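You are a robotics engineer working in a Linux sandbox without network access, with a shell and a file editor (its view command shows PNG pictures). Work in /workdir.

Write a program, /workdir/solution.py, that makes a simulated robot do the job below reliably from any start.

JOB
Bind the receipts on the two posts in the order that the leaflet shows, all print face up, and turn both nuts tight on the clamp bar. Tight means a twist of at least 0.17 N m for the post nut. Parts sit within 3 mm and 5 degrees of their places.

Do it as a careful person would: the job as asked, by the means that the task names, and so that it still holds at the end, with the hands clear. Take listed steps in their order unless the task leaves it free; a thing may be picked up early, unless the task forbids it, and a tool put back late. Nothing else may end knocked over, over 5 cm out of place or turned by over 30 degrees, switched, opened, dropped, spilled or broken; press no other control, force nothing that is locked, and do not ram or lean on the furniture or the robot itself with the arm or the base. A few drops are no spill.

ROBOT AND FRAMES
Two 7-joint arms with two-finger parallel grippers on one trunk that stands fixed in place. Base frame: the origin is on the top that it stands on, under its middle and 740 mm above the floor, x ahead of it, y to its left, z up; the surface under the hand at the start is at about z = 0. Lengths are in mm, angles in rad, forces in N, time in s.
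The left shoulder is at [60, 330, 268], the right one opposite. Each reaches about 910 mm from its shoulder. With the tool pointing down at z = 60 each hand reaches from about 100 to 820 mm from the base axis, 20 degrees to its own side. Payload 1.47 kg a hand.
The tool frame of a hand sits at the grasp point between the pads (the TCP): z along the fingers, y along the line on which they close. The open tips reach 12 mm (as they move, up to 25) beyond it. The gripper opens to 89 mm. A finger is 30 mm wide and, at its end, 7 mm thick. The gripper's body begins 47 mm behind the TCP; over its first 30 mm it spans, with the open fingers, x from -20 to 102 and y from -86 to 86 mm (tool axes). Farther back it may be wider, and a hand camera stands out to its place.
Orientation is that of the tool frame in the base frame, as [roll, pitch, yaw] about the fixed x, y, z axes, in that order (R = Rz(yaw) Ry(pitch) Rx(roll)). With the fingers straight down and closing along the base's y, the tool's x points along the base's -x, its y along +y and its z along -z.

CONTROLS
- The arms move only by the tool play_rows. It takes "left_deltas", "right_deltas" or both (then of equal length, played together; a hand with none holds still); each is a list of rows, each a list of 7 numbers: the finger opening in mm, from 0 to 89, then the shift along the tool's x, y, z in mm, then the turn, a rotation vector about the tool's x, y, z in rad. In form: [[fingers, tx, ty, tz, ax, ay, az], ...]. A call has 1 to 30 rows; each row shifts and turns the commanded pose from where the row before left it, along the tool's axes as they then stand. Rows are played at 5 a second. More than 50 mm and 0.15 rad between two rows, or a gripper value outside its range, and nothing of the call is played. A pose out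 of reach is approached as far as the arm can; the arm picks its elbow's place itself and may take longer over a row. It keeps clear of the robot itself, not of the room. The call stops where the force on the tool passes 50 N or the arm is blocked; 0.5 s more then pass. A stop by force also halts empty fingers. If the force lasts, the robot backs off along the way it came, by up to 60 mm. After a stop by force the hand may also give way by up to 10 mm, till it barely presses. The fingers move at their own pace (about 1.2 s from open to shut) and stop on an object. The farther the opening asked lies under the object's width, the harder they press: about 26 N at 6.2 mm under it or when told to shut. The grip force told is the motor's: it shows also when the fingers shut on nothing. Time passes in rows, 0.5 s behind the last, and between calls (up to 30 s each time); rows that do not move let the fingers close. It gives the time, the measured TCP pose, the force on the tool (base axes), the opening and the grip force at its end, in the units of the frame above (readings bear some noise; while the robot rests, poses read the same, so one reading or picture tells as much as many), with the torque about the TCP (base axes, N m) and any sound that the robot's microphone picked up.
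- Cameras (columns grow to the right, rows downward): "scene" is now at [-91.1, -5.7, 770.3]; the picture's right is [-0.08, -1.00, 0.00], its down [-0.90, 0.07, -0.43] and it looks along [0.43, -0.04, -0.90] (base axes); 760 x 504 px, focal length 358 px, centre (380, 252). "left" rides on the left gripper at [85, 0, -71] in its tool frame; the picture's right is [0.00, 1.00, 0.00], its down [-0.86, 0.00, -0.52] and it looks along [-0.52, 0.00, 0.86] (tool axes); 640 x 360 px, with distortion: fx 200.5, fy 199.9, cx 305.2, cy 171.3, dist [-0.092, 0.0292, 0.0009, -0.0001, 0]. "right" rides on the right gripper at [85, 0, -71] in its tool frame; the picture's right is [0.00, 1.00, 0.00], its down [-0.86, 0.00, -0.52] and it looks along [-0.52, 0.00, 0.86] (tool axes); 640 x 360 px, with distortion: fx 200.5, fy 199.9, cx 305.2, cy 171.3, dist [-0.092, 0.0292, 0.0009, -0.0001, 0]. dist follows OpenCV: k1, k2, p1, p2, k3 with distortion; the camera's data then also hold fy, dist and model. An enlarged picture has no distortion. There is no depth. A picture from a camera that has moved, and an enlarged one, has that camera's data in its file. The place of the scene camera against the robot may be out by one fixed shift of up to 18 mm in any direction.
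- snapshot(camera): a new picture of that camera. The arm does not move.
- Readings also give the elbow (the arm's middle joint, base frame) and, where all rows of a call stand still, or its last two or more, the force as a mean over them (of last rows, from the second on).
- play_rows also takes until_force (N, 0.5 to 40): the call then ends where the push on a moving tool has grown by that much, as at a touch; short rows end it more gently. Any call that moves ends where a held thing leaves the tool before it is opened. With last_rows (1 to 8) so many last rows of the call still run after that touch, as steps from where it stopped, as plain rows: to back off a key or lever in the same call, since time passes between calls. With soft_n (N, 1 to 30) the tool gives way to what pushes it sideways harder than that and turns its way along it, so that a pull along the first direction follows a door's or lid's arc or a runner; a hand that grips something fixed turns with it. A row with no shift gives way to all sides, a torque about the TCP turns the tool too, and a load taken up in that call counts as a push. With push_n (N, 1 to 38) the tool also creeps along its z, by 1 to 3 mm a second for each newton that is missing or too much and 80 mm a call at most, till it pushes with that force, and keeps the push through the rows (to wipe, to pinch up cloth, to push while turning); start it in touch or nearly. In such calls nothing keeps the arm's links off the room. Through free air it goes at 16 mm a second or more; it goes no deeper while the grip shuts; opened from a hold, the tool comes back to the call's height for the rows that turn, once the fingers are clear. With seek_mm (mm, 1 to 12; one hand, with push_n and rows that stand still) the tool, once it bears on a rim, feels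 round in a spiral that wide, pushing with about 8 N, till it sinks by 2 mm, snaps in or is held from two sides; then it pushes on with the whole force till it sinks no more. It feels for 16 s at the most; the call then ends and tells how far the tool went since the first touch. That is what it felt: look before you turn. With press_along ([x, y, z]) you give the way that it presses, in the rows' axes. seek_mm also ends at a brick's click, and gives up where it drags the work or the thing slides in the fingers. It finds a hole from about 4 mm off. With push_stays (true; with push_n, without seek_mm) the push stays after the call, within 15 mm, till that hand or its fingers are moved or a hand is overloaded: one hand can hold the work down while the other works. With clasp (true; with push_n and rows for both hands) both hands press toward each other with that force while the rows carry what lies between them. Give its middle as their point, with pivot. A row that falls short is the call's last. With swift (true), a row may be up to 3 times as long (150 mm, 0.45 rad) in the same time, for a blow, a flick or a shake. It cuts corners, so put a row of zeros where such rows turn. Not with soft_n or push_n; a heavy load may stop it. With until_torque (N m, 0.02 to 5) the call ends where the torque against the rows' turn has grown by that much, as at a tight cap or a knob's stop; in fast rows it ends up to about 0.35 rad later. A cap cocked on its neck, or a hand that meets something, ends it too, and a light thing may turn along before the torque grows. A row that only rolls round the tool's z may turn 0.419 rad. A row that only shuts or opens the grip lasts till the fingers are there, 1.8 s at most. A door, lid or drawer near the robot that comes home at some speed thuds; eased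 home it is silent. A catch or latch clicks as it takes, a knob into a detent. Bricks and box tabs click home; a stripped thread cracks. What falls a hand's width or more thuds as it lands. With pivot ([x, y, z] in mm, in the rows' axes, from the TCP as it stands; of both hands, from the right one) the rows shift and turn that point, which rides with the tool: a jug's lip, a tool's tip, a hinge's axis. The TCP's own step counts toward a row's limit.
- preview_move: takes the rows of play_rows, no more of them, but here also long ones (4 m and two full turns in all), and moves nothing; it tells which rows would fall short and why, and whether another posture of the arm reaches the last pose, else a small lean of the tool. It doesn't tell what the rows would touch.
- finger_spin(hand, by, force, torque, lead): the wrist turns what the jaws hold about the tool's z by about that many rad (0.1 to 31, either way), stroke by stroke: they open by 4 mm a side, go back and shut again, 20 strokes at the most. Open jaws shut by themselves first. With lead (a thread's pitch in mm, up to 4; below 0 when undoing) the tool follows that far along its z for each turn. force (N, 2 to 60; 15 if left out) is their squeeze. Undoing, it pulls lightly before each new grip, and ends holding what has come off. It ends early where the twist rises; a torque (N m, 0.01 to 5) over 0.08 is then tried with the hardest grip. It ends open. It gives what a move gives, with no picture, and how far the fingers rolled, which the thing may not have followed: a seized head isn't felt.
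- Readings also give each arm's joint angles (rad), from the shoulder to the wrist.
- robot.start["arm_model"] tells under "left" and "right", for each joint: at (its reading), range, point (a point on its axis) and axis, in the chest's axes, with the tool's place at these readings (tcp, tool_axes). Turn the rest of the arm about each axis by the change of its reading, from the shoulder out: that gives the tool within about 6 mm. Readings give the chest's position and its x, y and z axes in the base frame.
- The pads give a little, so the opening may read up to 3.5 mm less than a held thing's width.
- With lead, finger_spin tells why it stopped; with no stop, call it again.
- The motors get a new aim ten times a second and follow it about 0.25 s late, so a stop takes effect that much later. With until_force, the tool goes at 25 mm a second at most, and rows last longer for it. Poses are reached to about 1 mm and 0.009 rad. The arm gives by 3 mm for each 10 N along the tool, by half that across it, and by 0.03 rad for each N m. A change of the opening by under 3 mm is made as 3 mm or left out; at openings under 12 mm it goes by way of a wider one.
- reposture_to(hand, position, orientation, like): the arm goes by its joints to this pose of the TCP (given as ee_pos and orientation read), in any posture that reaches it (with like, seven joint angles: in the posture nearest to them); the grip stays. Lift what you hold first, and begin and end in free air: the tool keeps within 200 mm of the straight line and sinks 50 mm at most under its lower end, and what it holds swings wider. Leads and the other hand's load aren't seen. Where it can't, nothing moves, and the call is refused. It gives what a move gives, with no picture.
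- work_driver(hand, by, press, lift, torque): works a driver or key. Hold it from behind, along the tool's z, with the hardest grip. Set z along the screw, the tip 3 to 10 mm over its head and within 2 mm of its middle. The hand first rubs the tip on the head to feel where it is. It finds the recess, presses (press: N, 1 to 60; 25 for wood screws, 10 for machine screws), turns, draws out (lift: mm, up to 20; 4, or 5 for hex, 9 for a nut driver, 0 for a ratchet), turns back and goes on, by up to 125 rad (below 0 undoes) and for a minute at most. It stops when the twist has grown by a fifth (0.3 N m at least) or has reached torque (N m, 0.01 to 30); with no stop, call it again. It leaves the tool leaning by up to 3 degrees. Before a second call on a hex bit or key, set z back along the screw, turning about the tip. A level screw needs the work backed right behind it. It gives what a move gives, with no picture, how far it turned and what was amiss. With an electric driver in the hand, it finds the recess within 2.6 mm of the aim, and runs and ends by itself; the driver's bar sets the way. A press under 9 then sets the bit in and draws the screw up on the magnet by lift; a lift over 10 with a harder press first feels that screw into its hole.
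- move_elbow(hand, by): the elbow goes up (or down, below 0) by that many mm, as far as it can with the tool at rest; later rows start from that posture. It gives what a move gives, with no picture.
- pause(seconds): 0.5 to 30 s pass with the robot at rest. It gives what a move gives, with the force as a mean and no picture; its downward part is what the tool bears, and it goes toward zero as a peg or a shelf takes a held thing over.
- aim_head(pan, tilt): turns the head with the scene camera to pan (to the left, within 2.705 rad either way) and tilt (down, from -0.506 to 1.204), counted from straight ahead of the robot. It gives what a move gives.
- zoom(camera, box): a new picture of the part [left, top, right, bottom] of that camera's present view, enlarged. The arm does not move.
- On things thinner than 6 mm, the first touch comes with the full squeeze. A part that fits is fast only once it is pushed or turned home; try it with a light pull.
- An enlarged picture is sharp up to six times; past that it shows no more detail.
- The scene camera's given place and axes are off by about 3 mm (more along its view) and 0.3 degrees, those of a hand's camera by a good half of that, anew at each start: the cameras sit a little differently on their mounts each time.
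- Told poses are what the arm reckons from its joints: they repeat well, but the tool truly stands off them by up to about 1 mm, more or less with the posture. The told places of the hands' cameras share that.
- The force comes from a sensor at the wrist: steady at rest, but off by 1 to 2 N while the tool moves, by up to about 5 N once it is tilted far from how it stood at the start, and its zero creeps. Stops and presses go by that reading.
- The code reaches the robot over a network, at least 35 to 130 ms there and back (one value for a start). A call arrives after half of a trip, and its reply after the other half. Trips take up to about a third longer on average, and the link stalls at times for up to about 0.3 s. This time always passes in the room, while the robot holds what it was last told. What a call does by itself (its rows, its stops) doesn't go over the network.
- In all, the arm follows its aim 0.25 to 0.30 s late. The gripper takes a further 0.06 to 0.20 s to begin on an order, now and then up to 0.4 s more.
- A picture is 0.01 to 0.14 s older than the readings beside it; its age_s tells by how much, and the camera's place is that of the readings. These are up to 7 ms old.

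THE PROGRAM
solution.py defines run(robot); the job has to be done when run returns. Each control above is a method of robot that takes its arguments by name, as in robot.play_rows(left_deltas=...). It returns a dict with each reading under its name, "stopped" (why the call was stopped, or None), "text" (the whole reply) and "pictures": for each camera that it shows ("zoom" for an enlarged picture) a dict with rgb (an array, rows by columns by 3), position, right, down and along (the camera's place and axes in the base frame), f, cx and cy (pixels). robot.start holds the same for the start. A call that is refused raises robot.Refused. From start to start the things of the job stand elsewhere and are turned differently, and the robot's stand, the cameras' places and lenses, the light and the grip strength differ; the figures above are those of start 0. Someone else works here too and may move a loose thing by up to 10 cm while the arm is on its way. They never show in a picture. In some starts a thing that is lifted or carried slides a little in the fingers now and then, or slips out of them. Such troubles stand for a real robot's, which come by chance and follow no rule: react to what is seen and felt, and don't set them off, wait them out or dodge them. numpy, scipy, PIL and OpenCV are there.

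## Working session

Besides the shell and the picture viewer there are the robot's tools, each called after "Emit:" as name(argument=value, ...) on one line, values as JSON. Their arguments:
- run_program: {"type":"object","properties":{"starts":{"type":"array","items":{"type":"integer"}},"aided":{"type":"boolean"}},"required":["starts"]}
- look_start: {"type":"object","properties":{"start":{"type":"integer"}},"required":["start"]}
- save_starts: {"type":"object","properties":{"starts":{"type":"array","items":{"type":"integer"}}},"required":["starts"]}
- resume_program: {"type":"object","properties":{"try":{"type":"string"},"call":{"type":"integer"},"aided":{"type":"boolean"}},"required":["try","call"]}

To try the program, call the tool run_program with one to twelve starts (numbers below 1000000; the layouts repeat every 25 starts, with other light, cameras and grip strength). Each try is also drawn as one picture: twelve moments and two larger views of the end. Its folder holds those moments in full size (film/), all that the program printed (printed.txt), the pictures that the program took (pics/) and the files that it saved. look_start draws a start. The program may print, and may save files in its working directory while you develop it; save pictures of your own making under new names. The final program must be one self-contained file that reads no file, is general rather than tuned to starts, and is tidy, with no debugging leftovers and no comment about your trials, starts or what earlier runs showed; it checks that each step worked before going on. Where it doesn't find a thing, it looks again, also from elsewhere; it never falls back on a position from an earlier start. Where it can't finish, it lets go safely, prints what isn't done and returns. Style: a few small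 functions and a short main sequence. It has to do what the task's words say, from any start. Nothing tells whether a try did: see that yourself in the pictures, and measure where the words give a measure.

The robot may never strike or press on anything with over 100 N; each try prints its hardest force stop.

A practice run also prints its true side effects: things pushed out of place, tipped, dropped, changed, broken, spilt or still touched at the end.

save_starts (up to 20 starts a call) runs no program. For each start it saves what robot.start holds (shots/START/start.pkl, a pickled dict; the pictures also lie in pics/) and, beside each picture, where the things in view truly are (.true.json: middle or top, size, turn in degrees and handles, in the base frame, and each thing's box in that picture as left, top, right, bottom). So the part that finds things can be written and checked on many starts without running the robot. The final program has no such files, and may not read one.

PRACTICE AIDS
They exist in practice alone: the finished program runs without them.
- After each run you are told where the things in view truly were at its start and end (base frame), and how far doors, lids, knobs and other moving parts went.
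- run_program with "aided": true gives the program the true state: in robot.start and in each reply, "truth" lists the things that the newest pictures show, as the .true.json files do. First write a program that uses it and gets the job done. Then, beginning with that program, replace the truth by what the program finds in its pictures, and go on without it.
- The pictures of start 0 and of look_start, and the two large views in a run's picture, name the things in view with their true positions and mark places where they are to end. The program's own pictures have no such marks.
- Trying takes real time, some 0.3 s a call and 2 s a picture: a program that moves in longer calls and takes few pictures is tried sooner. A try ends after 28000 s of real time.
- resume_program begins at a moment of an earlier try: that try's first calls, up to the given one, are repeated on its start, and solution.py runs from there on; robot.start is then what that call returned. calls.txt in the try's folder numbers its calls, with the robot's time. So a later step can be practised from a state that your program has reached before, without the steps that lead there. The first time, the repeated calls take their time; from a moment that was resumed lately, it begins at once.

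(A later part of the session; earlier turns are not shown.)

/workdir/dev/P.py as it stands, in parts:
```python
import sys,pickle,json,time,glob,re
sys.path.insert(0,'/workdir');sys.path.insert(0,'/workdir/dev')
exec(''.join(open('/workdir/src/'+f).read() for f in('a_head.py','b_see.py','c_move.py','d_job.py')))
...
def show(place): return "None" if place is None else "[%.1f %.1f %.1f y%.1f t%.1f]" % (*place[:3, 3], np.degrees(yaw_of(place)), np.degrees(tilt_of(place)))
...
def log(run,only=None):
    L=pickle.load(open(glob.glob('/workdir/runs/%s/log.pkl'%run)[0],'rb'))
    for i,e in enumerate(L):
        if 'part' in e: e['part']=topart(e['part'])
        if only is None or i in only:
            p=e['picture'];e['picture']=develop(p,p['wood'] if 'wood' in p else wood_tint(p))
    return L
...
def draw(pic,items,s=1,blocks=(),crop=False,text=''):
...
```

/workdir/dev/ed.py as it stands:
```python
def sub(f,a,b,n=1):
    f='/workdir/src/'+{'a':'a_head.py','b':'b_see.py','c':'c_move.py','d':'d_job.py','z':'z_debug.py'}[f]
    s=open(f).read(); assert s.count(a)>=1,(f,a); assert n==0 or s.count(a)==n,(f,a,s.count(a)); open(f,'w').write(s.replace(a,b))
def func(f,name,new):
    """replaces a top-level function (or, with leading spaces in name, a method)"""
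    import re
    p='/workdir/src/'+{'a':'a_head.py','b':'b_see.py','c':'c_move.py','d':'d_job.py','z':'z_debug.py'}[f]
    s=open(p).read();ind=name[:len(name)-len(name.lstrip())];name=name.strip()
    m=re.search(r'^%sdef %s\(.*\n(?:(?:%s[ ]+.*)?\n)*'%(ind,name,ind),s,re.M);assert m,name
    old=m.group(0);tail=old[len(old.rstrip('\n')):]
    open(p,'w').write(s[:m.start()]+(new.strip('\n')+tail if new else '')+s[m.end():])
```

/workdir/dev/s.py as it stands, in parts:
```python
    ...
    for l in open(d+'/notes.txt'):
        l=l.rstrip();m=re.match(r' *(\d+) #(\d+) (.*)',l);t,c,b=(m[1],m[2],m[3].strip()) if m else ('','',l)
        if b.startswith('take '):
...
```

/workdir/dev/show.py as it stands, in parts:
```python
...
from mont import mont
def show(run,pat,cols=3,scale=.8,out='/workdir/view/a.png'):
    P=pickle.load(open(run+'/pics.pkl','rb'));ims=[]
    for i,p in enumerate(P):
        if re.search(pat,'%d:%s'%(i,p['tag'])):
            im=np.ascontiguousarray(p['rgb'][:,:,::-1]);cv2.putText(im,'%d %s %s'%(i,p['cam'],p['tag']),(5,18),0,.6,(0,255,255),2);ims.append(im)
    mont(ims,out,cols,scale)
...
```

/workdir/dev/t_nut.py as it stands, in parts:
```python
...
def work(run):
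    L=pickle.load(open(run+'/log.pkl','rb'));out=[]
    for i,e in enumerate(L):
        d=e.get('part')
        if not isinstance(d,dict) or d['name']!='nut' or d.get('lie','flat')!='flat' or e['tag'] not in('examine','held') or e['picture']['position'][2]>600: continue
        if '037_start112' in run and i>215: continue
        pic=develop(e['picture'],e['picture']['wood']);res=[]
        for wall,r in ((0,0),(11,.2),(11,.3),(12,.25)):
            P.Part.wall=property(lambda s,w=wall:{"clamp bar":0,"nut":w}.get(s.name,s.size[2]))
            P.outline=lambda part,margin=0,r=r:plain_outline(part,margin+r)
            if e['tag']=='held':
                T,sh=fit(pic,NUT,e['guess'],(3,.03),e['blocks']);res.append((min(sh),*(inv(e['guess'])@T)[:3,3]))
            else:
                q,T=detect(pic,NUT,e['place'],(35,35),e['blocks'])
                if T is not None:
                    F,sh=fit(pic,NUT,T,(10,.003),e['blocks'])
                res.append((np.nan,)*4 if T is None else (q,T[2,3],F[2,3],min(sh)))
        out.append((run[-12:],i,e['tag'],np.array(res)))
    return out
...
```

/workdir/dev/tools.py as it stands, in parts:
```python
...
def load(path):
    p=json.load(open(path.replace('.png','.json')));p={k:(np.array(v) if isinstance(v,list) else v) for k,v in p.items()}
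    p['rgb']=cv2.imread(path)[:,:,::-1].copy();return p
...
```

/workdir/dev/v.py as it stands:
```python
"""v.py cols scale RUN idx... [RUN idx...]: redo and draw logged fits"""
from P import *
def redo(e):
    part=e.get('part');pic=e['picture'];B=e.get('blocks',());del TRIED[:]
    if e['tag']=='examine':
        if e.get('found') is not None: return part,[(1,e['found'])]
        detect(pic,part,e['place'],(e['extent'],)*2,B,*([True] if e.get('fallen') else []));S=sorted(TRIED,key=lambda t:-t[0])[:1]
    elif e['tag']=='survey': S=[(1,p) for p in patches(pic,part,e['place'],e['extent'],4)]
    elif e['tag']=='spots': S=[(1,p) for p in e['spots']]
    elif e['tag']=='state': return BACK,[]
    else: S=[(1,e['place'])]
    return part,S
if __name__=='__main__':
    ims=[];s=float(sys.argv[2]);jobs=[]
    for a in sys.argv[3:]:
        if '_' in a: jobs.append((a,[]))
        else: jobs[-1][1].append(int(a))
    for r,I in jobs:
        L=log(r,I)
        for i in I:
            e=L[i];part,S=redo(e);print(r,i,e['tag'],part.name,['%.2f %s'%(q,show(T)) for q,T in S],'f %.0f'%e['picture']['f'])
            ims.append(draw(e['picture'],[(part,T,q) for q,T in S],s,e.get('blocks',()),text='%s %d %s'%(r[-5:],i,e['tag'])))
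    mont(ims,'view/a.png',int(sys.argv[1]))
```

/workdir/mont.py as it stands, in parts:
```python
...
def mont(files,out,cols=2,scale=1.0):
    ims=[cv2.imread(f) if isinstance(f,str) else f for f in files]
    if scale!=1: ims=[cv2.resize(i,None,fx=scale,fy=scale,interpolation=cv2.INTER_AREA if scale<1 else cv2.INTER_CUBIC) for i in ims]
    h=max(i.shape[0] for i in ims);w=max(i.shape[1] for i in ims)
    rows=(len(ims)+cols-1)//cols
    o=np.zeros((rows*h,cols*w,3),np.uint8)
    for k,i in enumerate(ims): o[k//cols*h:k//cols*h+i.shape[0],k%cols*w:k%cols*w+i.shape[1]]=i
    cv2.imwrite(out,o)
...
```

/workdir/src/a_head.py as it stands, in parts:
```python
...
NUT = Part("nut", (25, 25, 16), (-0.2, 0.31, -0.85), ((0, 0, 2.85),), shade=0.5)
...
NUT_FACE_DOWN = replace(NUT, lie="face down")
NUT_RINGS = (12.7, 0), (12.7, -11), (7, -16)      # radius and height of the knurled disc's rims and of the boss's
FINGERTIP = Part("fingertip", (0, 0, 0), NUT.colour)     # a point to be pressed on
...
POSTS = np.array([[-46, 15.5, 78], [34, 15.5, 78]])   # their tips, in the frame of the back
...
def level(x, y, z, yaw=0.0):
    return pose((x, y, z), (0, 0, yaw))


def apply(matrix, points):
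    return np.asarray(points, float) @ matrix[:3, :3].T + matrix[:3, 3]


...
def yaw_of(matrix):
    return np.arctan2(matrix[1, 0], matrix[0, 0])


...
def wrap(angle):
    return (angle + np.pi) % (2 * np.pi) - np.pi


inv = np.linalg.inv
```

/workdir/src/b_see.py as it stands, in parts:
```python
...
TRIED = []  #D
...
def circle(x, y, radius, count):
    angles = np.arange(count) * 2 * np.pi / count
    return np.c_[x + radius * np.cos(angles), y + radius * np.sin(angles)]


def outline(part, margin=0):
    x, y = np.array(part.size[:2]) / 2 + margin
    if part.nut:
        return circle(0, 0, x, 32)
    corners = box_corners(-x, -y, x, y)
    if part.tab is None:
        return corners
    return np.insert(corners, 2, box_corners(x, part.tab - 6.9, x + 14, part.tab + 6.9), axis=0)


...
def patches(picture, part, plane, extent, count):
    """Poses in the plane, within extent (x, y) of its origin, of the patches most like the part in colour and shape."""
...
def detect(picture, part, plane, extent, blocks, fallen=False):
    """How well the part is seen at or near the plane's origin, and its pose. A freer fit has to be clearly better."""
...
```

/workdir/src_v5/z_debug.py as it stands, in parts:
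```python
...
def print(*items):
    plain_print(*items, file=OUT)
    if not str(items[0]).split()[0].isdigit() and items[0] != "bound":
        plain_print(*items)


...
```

```bash
cd /workdir && cat > dev/e.py <<'EOF'
from ed import *
sub('b','''        return circle(0, 0, x, 32)
''','''        return circle(0, 0, NUT_RINGS[0][0] + margin, 32)
''')
sub('a','''NUT_RINGS = (12.7, 0), (12.7, -11), (7, -16)      #''','''NUT_RINGS = (12.75, 0), (12.75, -11), (7, -16)    #''')
EOF
(cd dev && python e.py) && cat > /tmp/t.py <<'EOF'
import sys;sys.path.insert(0,'/workdir/dev')
from P import *
ims=[]
for r,i in (('037_start112',184),('048_start107',201),('048_start117',198),('048_start137',185)):
    e=log(r,[i])[i];pic=e['picture'];del TRIED[:]
    q,T=detect(pic,NUT,e['place'],(35,35),e['blocks']);S=sorted(TRIED,key=lambda t:-t[0])
    print(r,i,q,show(T),show(e['place']),[(round(q,2),show(T)) for q,T in TRIED], [show(p) for p in patches(pic,NUT,e['place'],(35,35),2)])
    ims.append(draw(pic,[(NUT,T,q) for q,T in S[:2]],1.0,e['blocks']))
mont(ims,'/workdir/view/a.png',2)
EOF
python /tmp/t.py
```

```text
037_start112 184 0.5 None [147.5 -326.5 16.0 y0.0 t0.0] [(np.float32(0.29), '[143.6 -325.3 16.0 y0.0 t0.0]'), (np.float32(0.29), '[144.0 -325.4 16.5 y-0.0 t0.0]'), (np.float32(0.29), '[143.6 -325.3 16.0 y0.0 t0.0]'), (np.float32(0.29), '[144.2 -325.5 16.7 y-0.0 t0.0]')] ['[146.0 -326.0 16.0 y0.0 t0.0]']
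048_start107 201 0.5 None [349.5 109.2 16.0 y0.3 t0.0] [(np.float32(0.12), '[351.6 108.9 16.0 y0.2 t0.0]'), (np.float32(0.12), '[351.8 108.4 17.1 y0.2 t0.0]'), (np.float32(0.12), '[351.6 108.9 16.0 y0.2 t0.0]'), (np.float32(0.12), '[351.8 108.4 17.0 y0.2 t0.0]')] ['[352.0 107.7 16.0 y0.3 t0.0]']
048_start117 198 0.5 None [166.7 20.5 83.2 y-0.2 t0.0] [(np.float32(0.0), '[150.3 13.5 83.2 y-0.1 t0.0]'), (np.float32(0.0), '[149.6 12.8 82.2 y-0.1 t0.0]'), (np.float32(0.15), '[204.2 -11.5 83.2 y-0.2 t0.0]'), (np.float32(0.16), '[203.8 -14.8 79.9 y-0.1 t0.0]'), (np.float32(0.15), '[171.8 18.2 83.2 y-0.2 t0.0]'), (np.float32(0.19), '[172.0 18.3 83.4 y-0.2 t0.0]')] ['[151.2 11.0 83.2 y-0.2 t0.0]', '[201.1 -15.1 83.2 y-0.2 t0.0]']
048_start137 185 0.5 None [302.6 1.1 83.9 y-0.2 t0.0] [(np.float32(0.0), '[304.8 4.3 83.9 y-0.2 t0.0]'), (np.float32(0.06), '[303.2 1.4 78.7 y-0.2 t0.0]'), (np.float32(0.2), '[315.0 24.4 83.9 y-0.2 t0.0]'), (np.float32(0.25), '[315.6 26.6 87.5 y-0.3 t0.0]'), (np.float32(0.03), '[301.3 0.9 83.9 y-0.2 t0.0]'), (np.float32(0.19), '[305.1 6.2 90.6 y-0.3 t0.0]')] ['[305.1 3.6 83.9 y-0.2 t0.0]', '[317.2 25.5 83.9 y-0.2 t0.0]']
```

View /workdir/view/a.png

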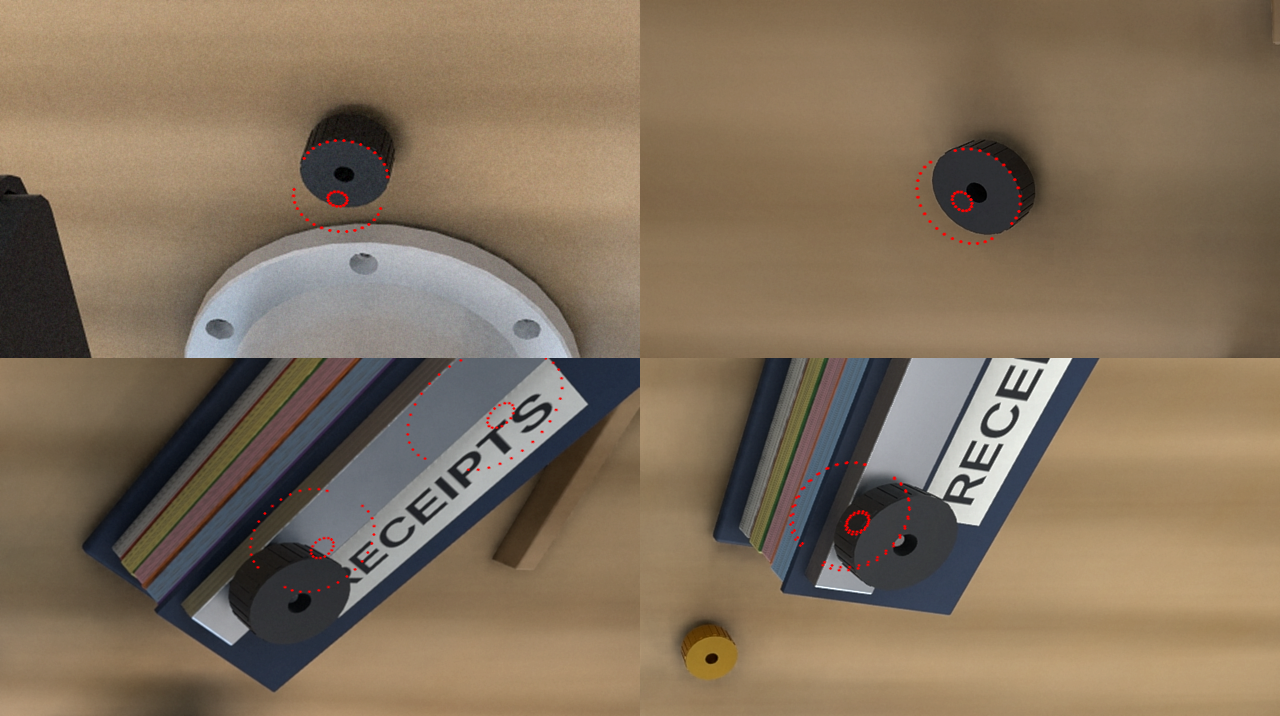

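```bash
cd /workdir && sed -n '/ #178 /,/ #257 /p' runs/048_start139/notes.txt | cut -c1-200 | head -50; sed -n '/ #66[2-9] /,$p' runs/048_start139/notes.txt | cut -c1-200 | grep -v None | head -50
```

```text
2194 #665 survey yellow wad 293
2194 #666 examine yellow wad flat 0.64 [354.5 115.9 30.4 y178.5 t0.0] [] 294
2199 #669 examine green divider flat 0.61 [319.8 85.3 28.2 y16.2 t0.0] [] 295
2199 #670 examine green divider flat 0.62 [319.3 84.4 27.5 y16.3 t0.0] [] 296
2199 #671 posts [0.25 0.17] [329.1 92.3 9.0 y17.7 t0.0] 297
2204 #674 survey green divider 298
2204 #676 examine green divider flat 0.52 [370.3 115.2 60.3 y1.6 t19.7] [] 300
2242 #682 survey green divider 302
2242 #684 examine green divider flat 0.52 [369.8 115.1 61.3 y1.6 t19.6] [] 304
2267 #687 examine green divider flat 0.72 [369.9 117.8 68.1 y2.2 t28.9] [] 305
2267 #689 choose left [0.   0.   0.25] 1.03
2280 #691 examine green divider flat 0.71 [370.2 118.1 67.9 y2.1 t29.0] [] 306
2293 #695 take green divider [372.7 109.4 90.3 y-3.2 t21.4] short -3.70 [ 0.56  0.72 -0.97] width 53.60
2295 #696   ! left [369.4 113.9 107.0 y-1.3 t11.5] w 45.90 F [0.3, 1.5, -0.3] stopped in row 3 (left hand): the held thing left the tool; the commanded pose is now the  []
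Setback: the green divider slipped out
2302 #701 survey yellow wad 307
2302 #702 examine yellow wad flat 0.61 [354.6 116.0 33.2 y-2.2 t6.1] [] 308
2310 #708 survey green divider 310
2310 #713 survey green divider 315
2398 #719 survey green divider 320
2401 #720 resync [-1.7 -0.9 -1.5 y-0.1 t0.0]
2401 #721 survey green divider 321
2401 #724 examine green divider flat 0.57 [368.5 124.5 66.6 y-9.8 t18.4] [] 324
2434 #727 examine green divider flat 0.66 [371.3 121.1 67.4 y-2.6 t26.2] [] 325
2451 #731 choose left [0.   0.   0.25] 1.02
2455 #733 examine green divider flat 0.83 [372.2 121.2 67.8 y-2.8 t26.2] [] 326
2463 #737 take green divider [377.3 118.5 91.2 y-4.3 t12.5] short -3.31 [-0.26 -0.59 -0.18] width 54.90
2465 #738   ! left [369.3 120.7 112.7 y-3.6 t7.6] w 47.70 F [0.2, 1.1, -0.8] stopped in row 4 (left hand): the held thing left the tool; the commanded pose is now the  []
Setback: the green divider slipped out
Not done: the green divider slipped out. Still to do: green divider, pink wad, orange divider, blue wad, purple divider, cover, clamp bar, nut, nut, the last tightening.
end: robot time 2472, calls 742, cpu 1702
```

```bash
cd /workdir && cat > dev/n.py <<'EOF'
"""n.py RUN from to [width]: notes between two call numbers"""
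import sys,re
on=False;a,b=int(sys.argv[2]),int(sys.argv[3]);w=int(sys.argv[4]) if len(sys.argv)>4 else 170
for l in open('/workdir/runs/%s/notes.txt'%sys.argv[1]):
    m=re.match(r' *(\d+) #(\d+) ',l)
    if m: on=a<=int(m[2])<=b
    l=l.rstrip().replace('the force on the tool changed by as much as was asked','TOUCH').replace('stopped in row','row').replace(' (left hand)','').replace(' (right hand)','')
    l=re.sub(r'; the c.*?(\[.*\])$',r' \1',l)
    if on and ' spots ' not in l: print(l[:w])
EOF
python dev/n.py 048_start139 176 235 230
```

```text
 254 #176 survey green divider 42
 254 #177 examine green divider flat 0.56 [446.8 -517.6 6.1 y-105.5 t0.1] [] 43
 254 #179 choose right [0 0 0] 2.20
 259 #181 examine green divider flat 1.00 [455.9 -509.5 13.4 y-105.0 t0.1] [] 44
 269 #185 take green divider [455.9 -509.5 29.4 y-105.0 t0.1] short -3.50 [-0.12 -0.44  0.95] width 54.90
 276 #191 in hand [0.99 1.  ] [0.6 0.3 1.1 y-0.0 t0.5] 45
 276 #192 examine yellow wad flat 0.97 [367.1 122.1 34.5 y0.1 t0.1] [] 46
 276 #193 posts [0.86 0.83] [373.7 122.8 8.8 y-0.7 t0.0] 47
 278 #195 in hand [0.97 0.97] [-0.3 -0.3 0.1 y0.0 t0.5] 48
 282 #199   ! right [367.7 123.7 104.0 y-0.5 t0.2] w 54.90 F [0.0, -0.4, 1.0] row 2: TOUCH; the  []
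 282 #199 sink [0.39 0.4  0.34 0.94]
 282 #199 lower: left 47.39
 284 #200   ! right [368.6 124.2 103.6 y-0.5 t0.2] w 54.90 F [0.0, -0.7, 0.9] row 3: TOUCH; the  []
 284 #200 pushed: left 46.99
 301 #201   ! right [367.3 122.3 92.6 y-4.6 t3.7] w 54.90 F [2.2, -1.3, 6.6]  ['the right tool went since the first touch: [-1.1, -1.6, -11.0]']
 301 #201 sought: left 35.99
 302 #202   ! right [365.0 122.4 75.4 y-4.1 t3.6] w 49.60 F [1.1, 1.8, 0.7] row 6: TOUCH; the  []
 302 #202 pushed: left 18.79
 307 #207 examine green divider flat 0.50 None ['0.45 [365.4 130.1 40.8 y-8.0 t5.8]'] 49
Setback: the green divider does not lie in its seat
 313 #211 survey yellow wad 50
 313 #212 examine yellow wad flat 0.63 [354.3 115.8 30.7 y178.5 t0.0] [] 51
 318 #215 examine green divider flat 0.61 [320.0 85.9 28.6 y16.2 t0.0] [] 52
 318 #216 examine green divider flat 0.61 [319.1 84.6 27.3 y16.3 t0.0] [] 53
 318 #217 posts [0.2  0.09] [331.1 94.8 9.1 y17.8 t0.0] 54
 323 #220 survey green divider 55
 323 #221 examine green divider flat 0.50 None ['0.63 [369.4 116.2 54.2 y2.0 t24.7]'] 56
 323 #222 examine green divider flat 0.57 [371.3 116.2 53.9 y1.6 t22.2] [] 57
 348 #225 examine green divider flat 0.50 None ['0.52 [372.9 124.9 64.9 y0.0 t22.4]'] 58
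 364 #228 survey green divider 59
 364 #229 examine green divider flat 0.50 None ['0.57 [369.3 116.2 54.4 y2.0 t24.7]'] 60
 364 #230 examine green divider flat 0.57 [369.7 115.1 61.4 y1.6 t19.6] [] 61
 390 #233 examine green divider flat 0.50 None ['0.38 [331.5 80.0 17.3 y13.3 t5.1]'] 62
```

```bash
cd /workdir && python dev/v.py 3 1.0 048_start139 46 47 48 49 305 326
```

```text
048_start139 46 examine yellow wad ['1.00 [367.1 122.1 34.5 y0.1 t0.1]'] f 323
048_start139 47 binder binder back ['1.00 [373.7 122.8 8.8 y-0.7 t0.0]'] f 333
048_start139 48 held green divider ['1.00 [367.6 123.1 101.8 y-0.5 t0.3]'] f 250
048_start139 49 examine green divider ['0.45 [365.4 130.1 40.8 y-8.0 t5.8]'] f 318
048_start139 305 examine green divider ['1.00 [369.9 117.8 68.1 y2.2 t28.9]'] f 300
048_start139 326 examine green divider ['1.00 [372.2 121.2 67.8 y-2.8 t26.2]'] f 279
```

View /workdir/view/a.png

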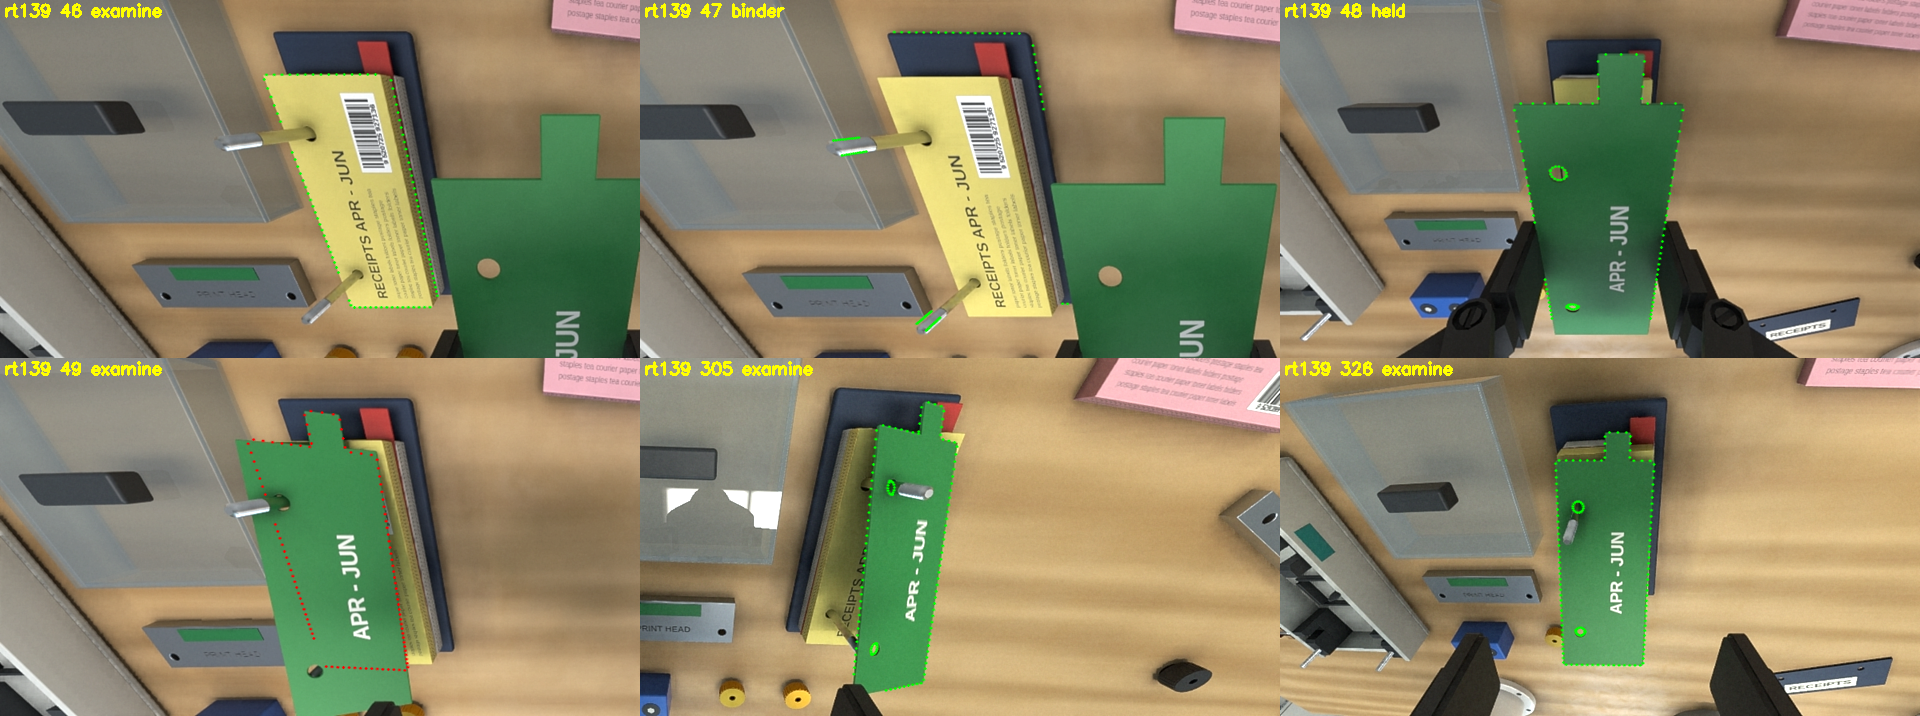

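```bash
cd /workdir && cat > dev/t_bias.py <<'EOF'
from P import *
def parse(s):
    m=re.search(r'\[(-?[\d.]+) (-?[\d.]+) (-?[\d.]+) y(-?[\d.]+) t',s);x,y,z,a=map(float,m.groups());return level(x,y,z,np.radians(a))
for run in sorted(glob.glob('/workdir/runs/'+sys.argv[1])):
    L=pickle.load(open(run+'/log.pkl','rb'));ev=None;print(run[-12:])
    for l in open(run+'/notes.txt'):
        m=re.match(r' *(\d+) #(\d+) +(.*)',l)
        if not m: ev=None;continue
        b=m[3]
        if b.startswith('choose'): arm=b.split()[1];ev=None
        if b.startswith('posts '):
            e=L[int(b.split()[-1])]
            if ev and ev.get('low'):
                end=ev.get('end',ev['tool']);hold=ev['hold'];T=e['place']
                if ev['name']!='nut':
                    # holes at the end, in the frame of the binder seen afterwards
                    y=15.5*(ev['name']!='clamp bar');H=np.array([[-40,y,0],[40,y,0]]);P0=apply(ev['goal'],H)
                    P1=apply(level(*(end[:2,3]-ev['tool'][:2,3]),0),apply(ev['goal']@level(0,0,0,ev.get('dyaw',0)),H))
                    d=apply(inv(T),P1)[:,:2];d=d[np.argsort(d[:,0])]-POSTS[:,:2]
                    side=lambda e:np.sign(apply(inv(e['place']),e['tool'][:3,3])[1])
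                    print('  %-6s %s view %+d/%+d yaw %4.0f  x %5.2f y0 %5.2f y1 %5.2f  %s'%(ev['name'][:6],arm[0],side(ev['before']),side(e),np.degrees(wrap(yaw_of(ev['tool'])-yaw_of(T))),d[:,0].mean(),d[0,1],d[1,1],ev['low']))
                ev=None
            else: before=e
        if b.startswith('in hand'):
            e=L[int(b.split()[-1])];name=e['part']['name']
            if 'before' in globals():
                seat=before['place']@level(-6,15.5*(name=='clamp bar'),0)
                if abs(wrap(yaw_of(seat)-yaw_of(e['place'])))>2: seat=seat@level(0,0,0,np.pi)
                hold=inv(e['place'])@e['tool'];ev=dict(name=name,before=before,hold=hold,goal=seat,tool=seat@hold)
        if ev and b.startswith('!') and ev.get('low') and 'went' in b or ev and b.startswith('!') and 'sank' in b:
            ev['end']=parse(b);ev['dyaw']=wrap(yaw_of(ev['end'])-yaw_of(ev['tool']))
        if ev and re.match('(lower|pushed|sought): left',b): ev['low']=ev.get('low','')+' %s%.0f'%(b[0].upper(),float(b.split()[-1]))
EOF
python dev/t_bias.py '048_*' | head -120
```

```text
048_start102
  white  l view +1/-1 yaw    0  x -0.02 y0 -0.19 y1 -0.01   L0
  red di r view -1/-1 yaw   -0  x -0.46 y0 -1.54 y1 -1.71   L59 P59 S-2
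  yellow r view -1/+1 yaw -178  x  0.61 y0  3.08 y1  2.59   L46 P45 S-1
  green  r view +1/-1 yaw   -0  x  0.48 y0 -0.71 y1 -0.71   L-1
  pink w l view +1/-1 yaw   -1  x  0.09 y0 -1.41 y1 -2.78   L34 P1
  orange r view -1/+1 yaw  180  x  0.38 y0  2.39 y1  2.40   L14 P14 S-5
  blue w l view -1/-1 yaw    0  x -0.37 y0 -0.27 y1 -0.64   L20 P20 S1
  purple r view +1/-1 yaw   -1  x  0.60 y0  0.55 y1 -0.48   L19 P2
  cover  l view +1/-1 yaw    0  x -0.37 y0 -0.14 y1  0.01   L1
  clamp  l view -1/-1 yaw    1  x -1.99 y0  0.68 y1  0.22   L3 P3 S-1
048_start107
  white  l view -1/+1 yaw   -0  x  0.87 y0  0.78 y1  0.67   L-0
  red di l view -1/+1 yaw   -0  x  0.93 y0 -0.12 y1 -0.05   L1
  yellow l view +1/+1 yaw  179  x  0.06 y0  0.58 y1  0.48   L0
  green  r view -1/-1 yaw -180  x -0.05 y0  0.57 y1  0.63   L0
  pink w l view -1/+1 yaw    0  x  0.76 y0 -0.58 y1  0.33   L34 P2
  orange r view +1/+1 yaw    0  x -0.79 y0  0.18 y1 -0.34   L17 P16 S-2
  blue w l view +1/+1 yaw    0  x -1.18 y0  1.19 y1  1.41   L37 P19 S-1
  purple r view -1/-1 yaw  180  x  0.24 y0  0.28 y1  0.29   L-1
  cover  l view +1/+1 yaw   -0  x -0.07 y0 -0.56 y1  0.15   L5 P5 S-2
  clamp  r view -1/+1 yaw    0  x -0.51 y0  1.02 y1  1.04   L1
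048_start110
  white  l view -1/+1 yaw    0  x -0.11 y0  0.66 y1  0.64   L-0
  red di r view -1/-1 yaw -180  x  0.29 y0 -2.55 y1 -2.49   L60 P60 S41 P0
  yellow r view +1/-1 yaw  179  x -0.17 y0 -2.22 y1 -3.33   L65 P65 S-0
  green  r view -1/-1 yaw  179  x -0.26 y0 -1.85 y1 -2.78   L46 P46 S-3
  pink w l view -1/+1 yaw    0  x -0.41 y0 -0.77 y1 -1.32   L33 P32 S-1
  orange l view -1/+1 yaw    0  x -0.93 y0  0.21 y1  0.73   L15 P0
  blue w l view +1/+1 yaw    0  x -0.11 y0 -0.20 y1 -0.20   L-0
  purple r view -1/-1 yaw  180  x  0.09 y0  0.64 y1  0.56   L1
  cover  l view +1/+1 yaw  180  x  0.72 y0  0.30 y1  0.50   L4 P4 S-2
  clamp  r view -1/+1 yaw   -0  x -0.05 y0 -0.15 y1 -0.04   L3 P1
048_start117
  white  l view +1/+1 yaw    0  x  0.49 y0 -0.33 y1 -0.15   L60 P59 S-1
  red di r view -1/-1 yaw  180  x  0.12 y0  0.68 y1  0.59   L1
  yellow l view -1/+1 yaw  180  x  0.60 y0  0.09 y1 -0.43   L0
  green  r view -1/-1 yaw  179  x  0.62 y0  0.52 y1 -0.12   L28 P27 S-4
  pink w l view +1/+1 yaw   -1  x  0.81 y0 -0.91 y1 -0.21   L33 P32 S-1
  orange l view -1/+1 yaw    0  x  0.73 y0  0.65 y1  0.67   L32 P15 S-2
  blue w r view +1/-1 yaw   -0  x  0.41 y0  0.01 y1 -0.20   L0
  purple r view -1/-1 yaw  180  x -0.43 y0  0.05 y1  0.09   L-0
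  cover  l view +1/+1 yaw -179  x  0.14 y0 -0.07 y1 -0.44   L22 P21 S-0
  clamp  l view +1/+1 yaw   -1  x -1.43 y0  0.28 y1 -0.55   L20 P3 S-1
048_start120
  white  l view -1/-1 yaw   -0  x  0.27 y0 -0.24 y1 -0.19   L-0
  red di r view +1/-1 yaw   -0  x -0.11 y0 -0.21 y1 -0.19   L59 P59 S-5
  yellow r view -1/-1 yaw    0  x  0.27 y0 -0.96 y1 -1.01   L46 P46 S-1
  green  r view +1/-1 yaw   -0  x  0.39 y0 -0.64 y1 -0.59   L-1
  pink w l view +1/-1 yaw    0  x  0.51 y0  1.63 y1 -0.21   L51 P33 S-1
  orange r view -1/-1 yaw  180  x  0.02 y0 -1.17 y1 -0.05   L33 P27 S-4
  blue w l view -1/-1 yaw    0  x  0.14 y0  0.32 y1  0.45   L1
  purple r view +1/-1 yaw   -1  x -0.83 y0 -0.57 y1  0.34   L19 P19 S-3
  cover  l view -1/-1 yaw   -0  x  0.01 y0  1.09 y1  1.01   L-0
  clamp  l view -1/-1 yaw   -0  x -0.40 y0  0.71 y1  0.68   L1
048_start124
  white  r view +1/+1 yaw  180  x -0.31 y0  0.02 y1  0.01   L-1
  red di l view +1/+1 yaw -179  x  0.52 y0  0.02 y1  0.04   L0
  yellow r view +1/-1 yaw  179  x  0.60 y0  1.01 y1 -0.17   L65 P65 S-1
  green  r view -1/+1 yaw    1  x -0.77 y0 -0.16 y1 -0.08   L46 P45 S-3
  pink w r view +1/-1 yaw  179  x -0.12 y0  0.25 y1 -0.52   L51 P51 S30 P2
  orange r view -1/-1 yaw  180  x -0.13 y0  0.41 y1  0.54   L1
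  blue w l view +1/+1 yaw -180  x  0.19 y0 -0.08 y1 -0.01   L1
  purple r view -1/+1 yaw    0  x  0.17 y0  0.28 y1  0.54   L1
  cover  r view +1/-1 yaw -177  x  3.07 y0  1.06 y1 -1.46   L21 P19 S15 P15 S-5
048_start125
  white  l view -1/+1 yaw   -0  x -0.31 y0  0.74 y1  0.59   L0
048_start128
  white  l view -1/-1 yaw    0  x  0.56 y0  0.16 y1  0.16   L1
  red di r view +1/-1 yaw -180  x  0.75 y0 -0.63 y1 -0.33   L-1
  yellow l view -1/-1 yaw -180  x  0.06 y0 -0.15 y1 -0.60   L47 P47 S0
  green  r view +1/-1 yaw -180  x  1.68 y0 -2.38 y1 -0.64   L47 P47 S47 P47 S-1
  green  r view -1/-1 yaw -180  x  0.18 y0 -1.47 y1 -0.21   L45 P38 S-7
  pink w l view -1/-1 yaw   -2  x  0.57 y0 -0.54 y1 -0.66   L33 P32 S0
  orange l view -1/-1 yaw   -0  x -0.74 y0  0.34 y1  0.32   L-0
  blue w l view -1/-1 yaw  180  x  0.64 y0 -0.26 y1 -0.31   L37 P20 S0
  purple r view +1/-1 yaw -180  x  0.81 y0 -0.99 y1 -0.65   L1
  cover  l view -1/-1 yaw   -0  x -0.57 y0  0.08 y1  0.01   L1
  clamp  r view -1/-1 yaw  180  x  1.34 y0  0.37 y1  0.67   L20 P3 S-1
048_start137
  white  r view -1/-1 yaw -180  x -0.06 y0 -0.29 y1 -0.06   L-0
  red di r view -1/-1 yaw    0  x -0.60 y0 -1.25 y1 -0.86   L59 P42 S-1
  yellow r view +1/-1 yaw  180  x -1.02 y0  0.14 y1 -0.41   L47 P0
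  green  r view -1/-1 yaw    0  x  0.13 y0  1.33 y1  0.54   L28 P28 S-4
  pink w r view -1/-1 yaw    0  x -0.28 y0 -0.02 y1  0.36   L-0
  orange r view -1/-1 yaw   -0  x -1.12 y0  0.52 y1  0.30   L14 P14 S-4
  blue w r view -1/-1 yaw  180  x  0.64 y0 -0.73 y1 -0.59   L19 P19 S-1
  purple r view -1/-1 yaw    1  x  0.24 y0  0.26 y1  0.88   L2
  cover  r view -1/-1 yaw  179  x  0.24 y0  0.53 y1  0.49   L0
  clamp  r view -1/-1 yaw   -1  x -1.46 y0  0.94 y1  1.79   L3 P3 S-2
048_start139
  white  r view -1/-1 yaw    0  x  0.04 y0  0.07 y1  0.06   L-0
  red di r view -1/-1 yaw   -1  x -0.17 y0  0.64 y1  0.04   L61 P61 S-2
  yellow r view -1/-1 yaw  180  x -0.16 y0 -0.42 y1 -0.60   L46 P1
048_start143
048_start146
  white  r view -1/-1 yaw  178  x -2.85 y0 -0.68 y1 -0.79   L80 P79 S0
  red di r view -1/-1 yaw    0  x -0.62 y0  0.51 y1  0.06   L60 P59 S-4
  yellow r view -1/-1 yaw   -0  x -0.93 y0 -0.77 y1 -0.23   L46 P46 S-1
  green  r view -1/-1 yaw   -0  x -0.65 y0 -0.04 y1  0.46   L46 P28 S-4
  pink w r view -1/-1 yaw -180  x -0.51 y0  0.06 y1 -0.10   L-0
  orange r view -1/-1 yaw   -0  x  0.09 y0  0.51 y1  0.41   L13 P1
  blue w r view -1/-1 yaw -180  x  0.06 y0 -0.13 y1 -0.27   L19 P0
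  purple r view -1/-1 yaw    0  x -1.01 y0  0.47 y1  0.35   L0
  cover  r view -1/-1 yaw -180  x  0.28 y0  0.23 y1  0.28   L4 P1
  clamp  r view -1/-1 yaw    0  x -0.29 y0  0.22 y1  0.33   L-0
```

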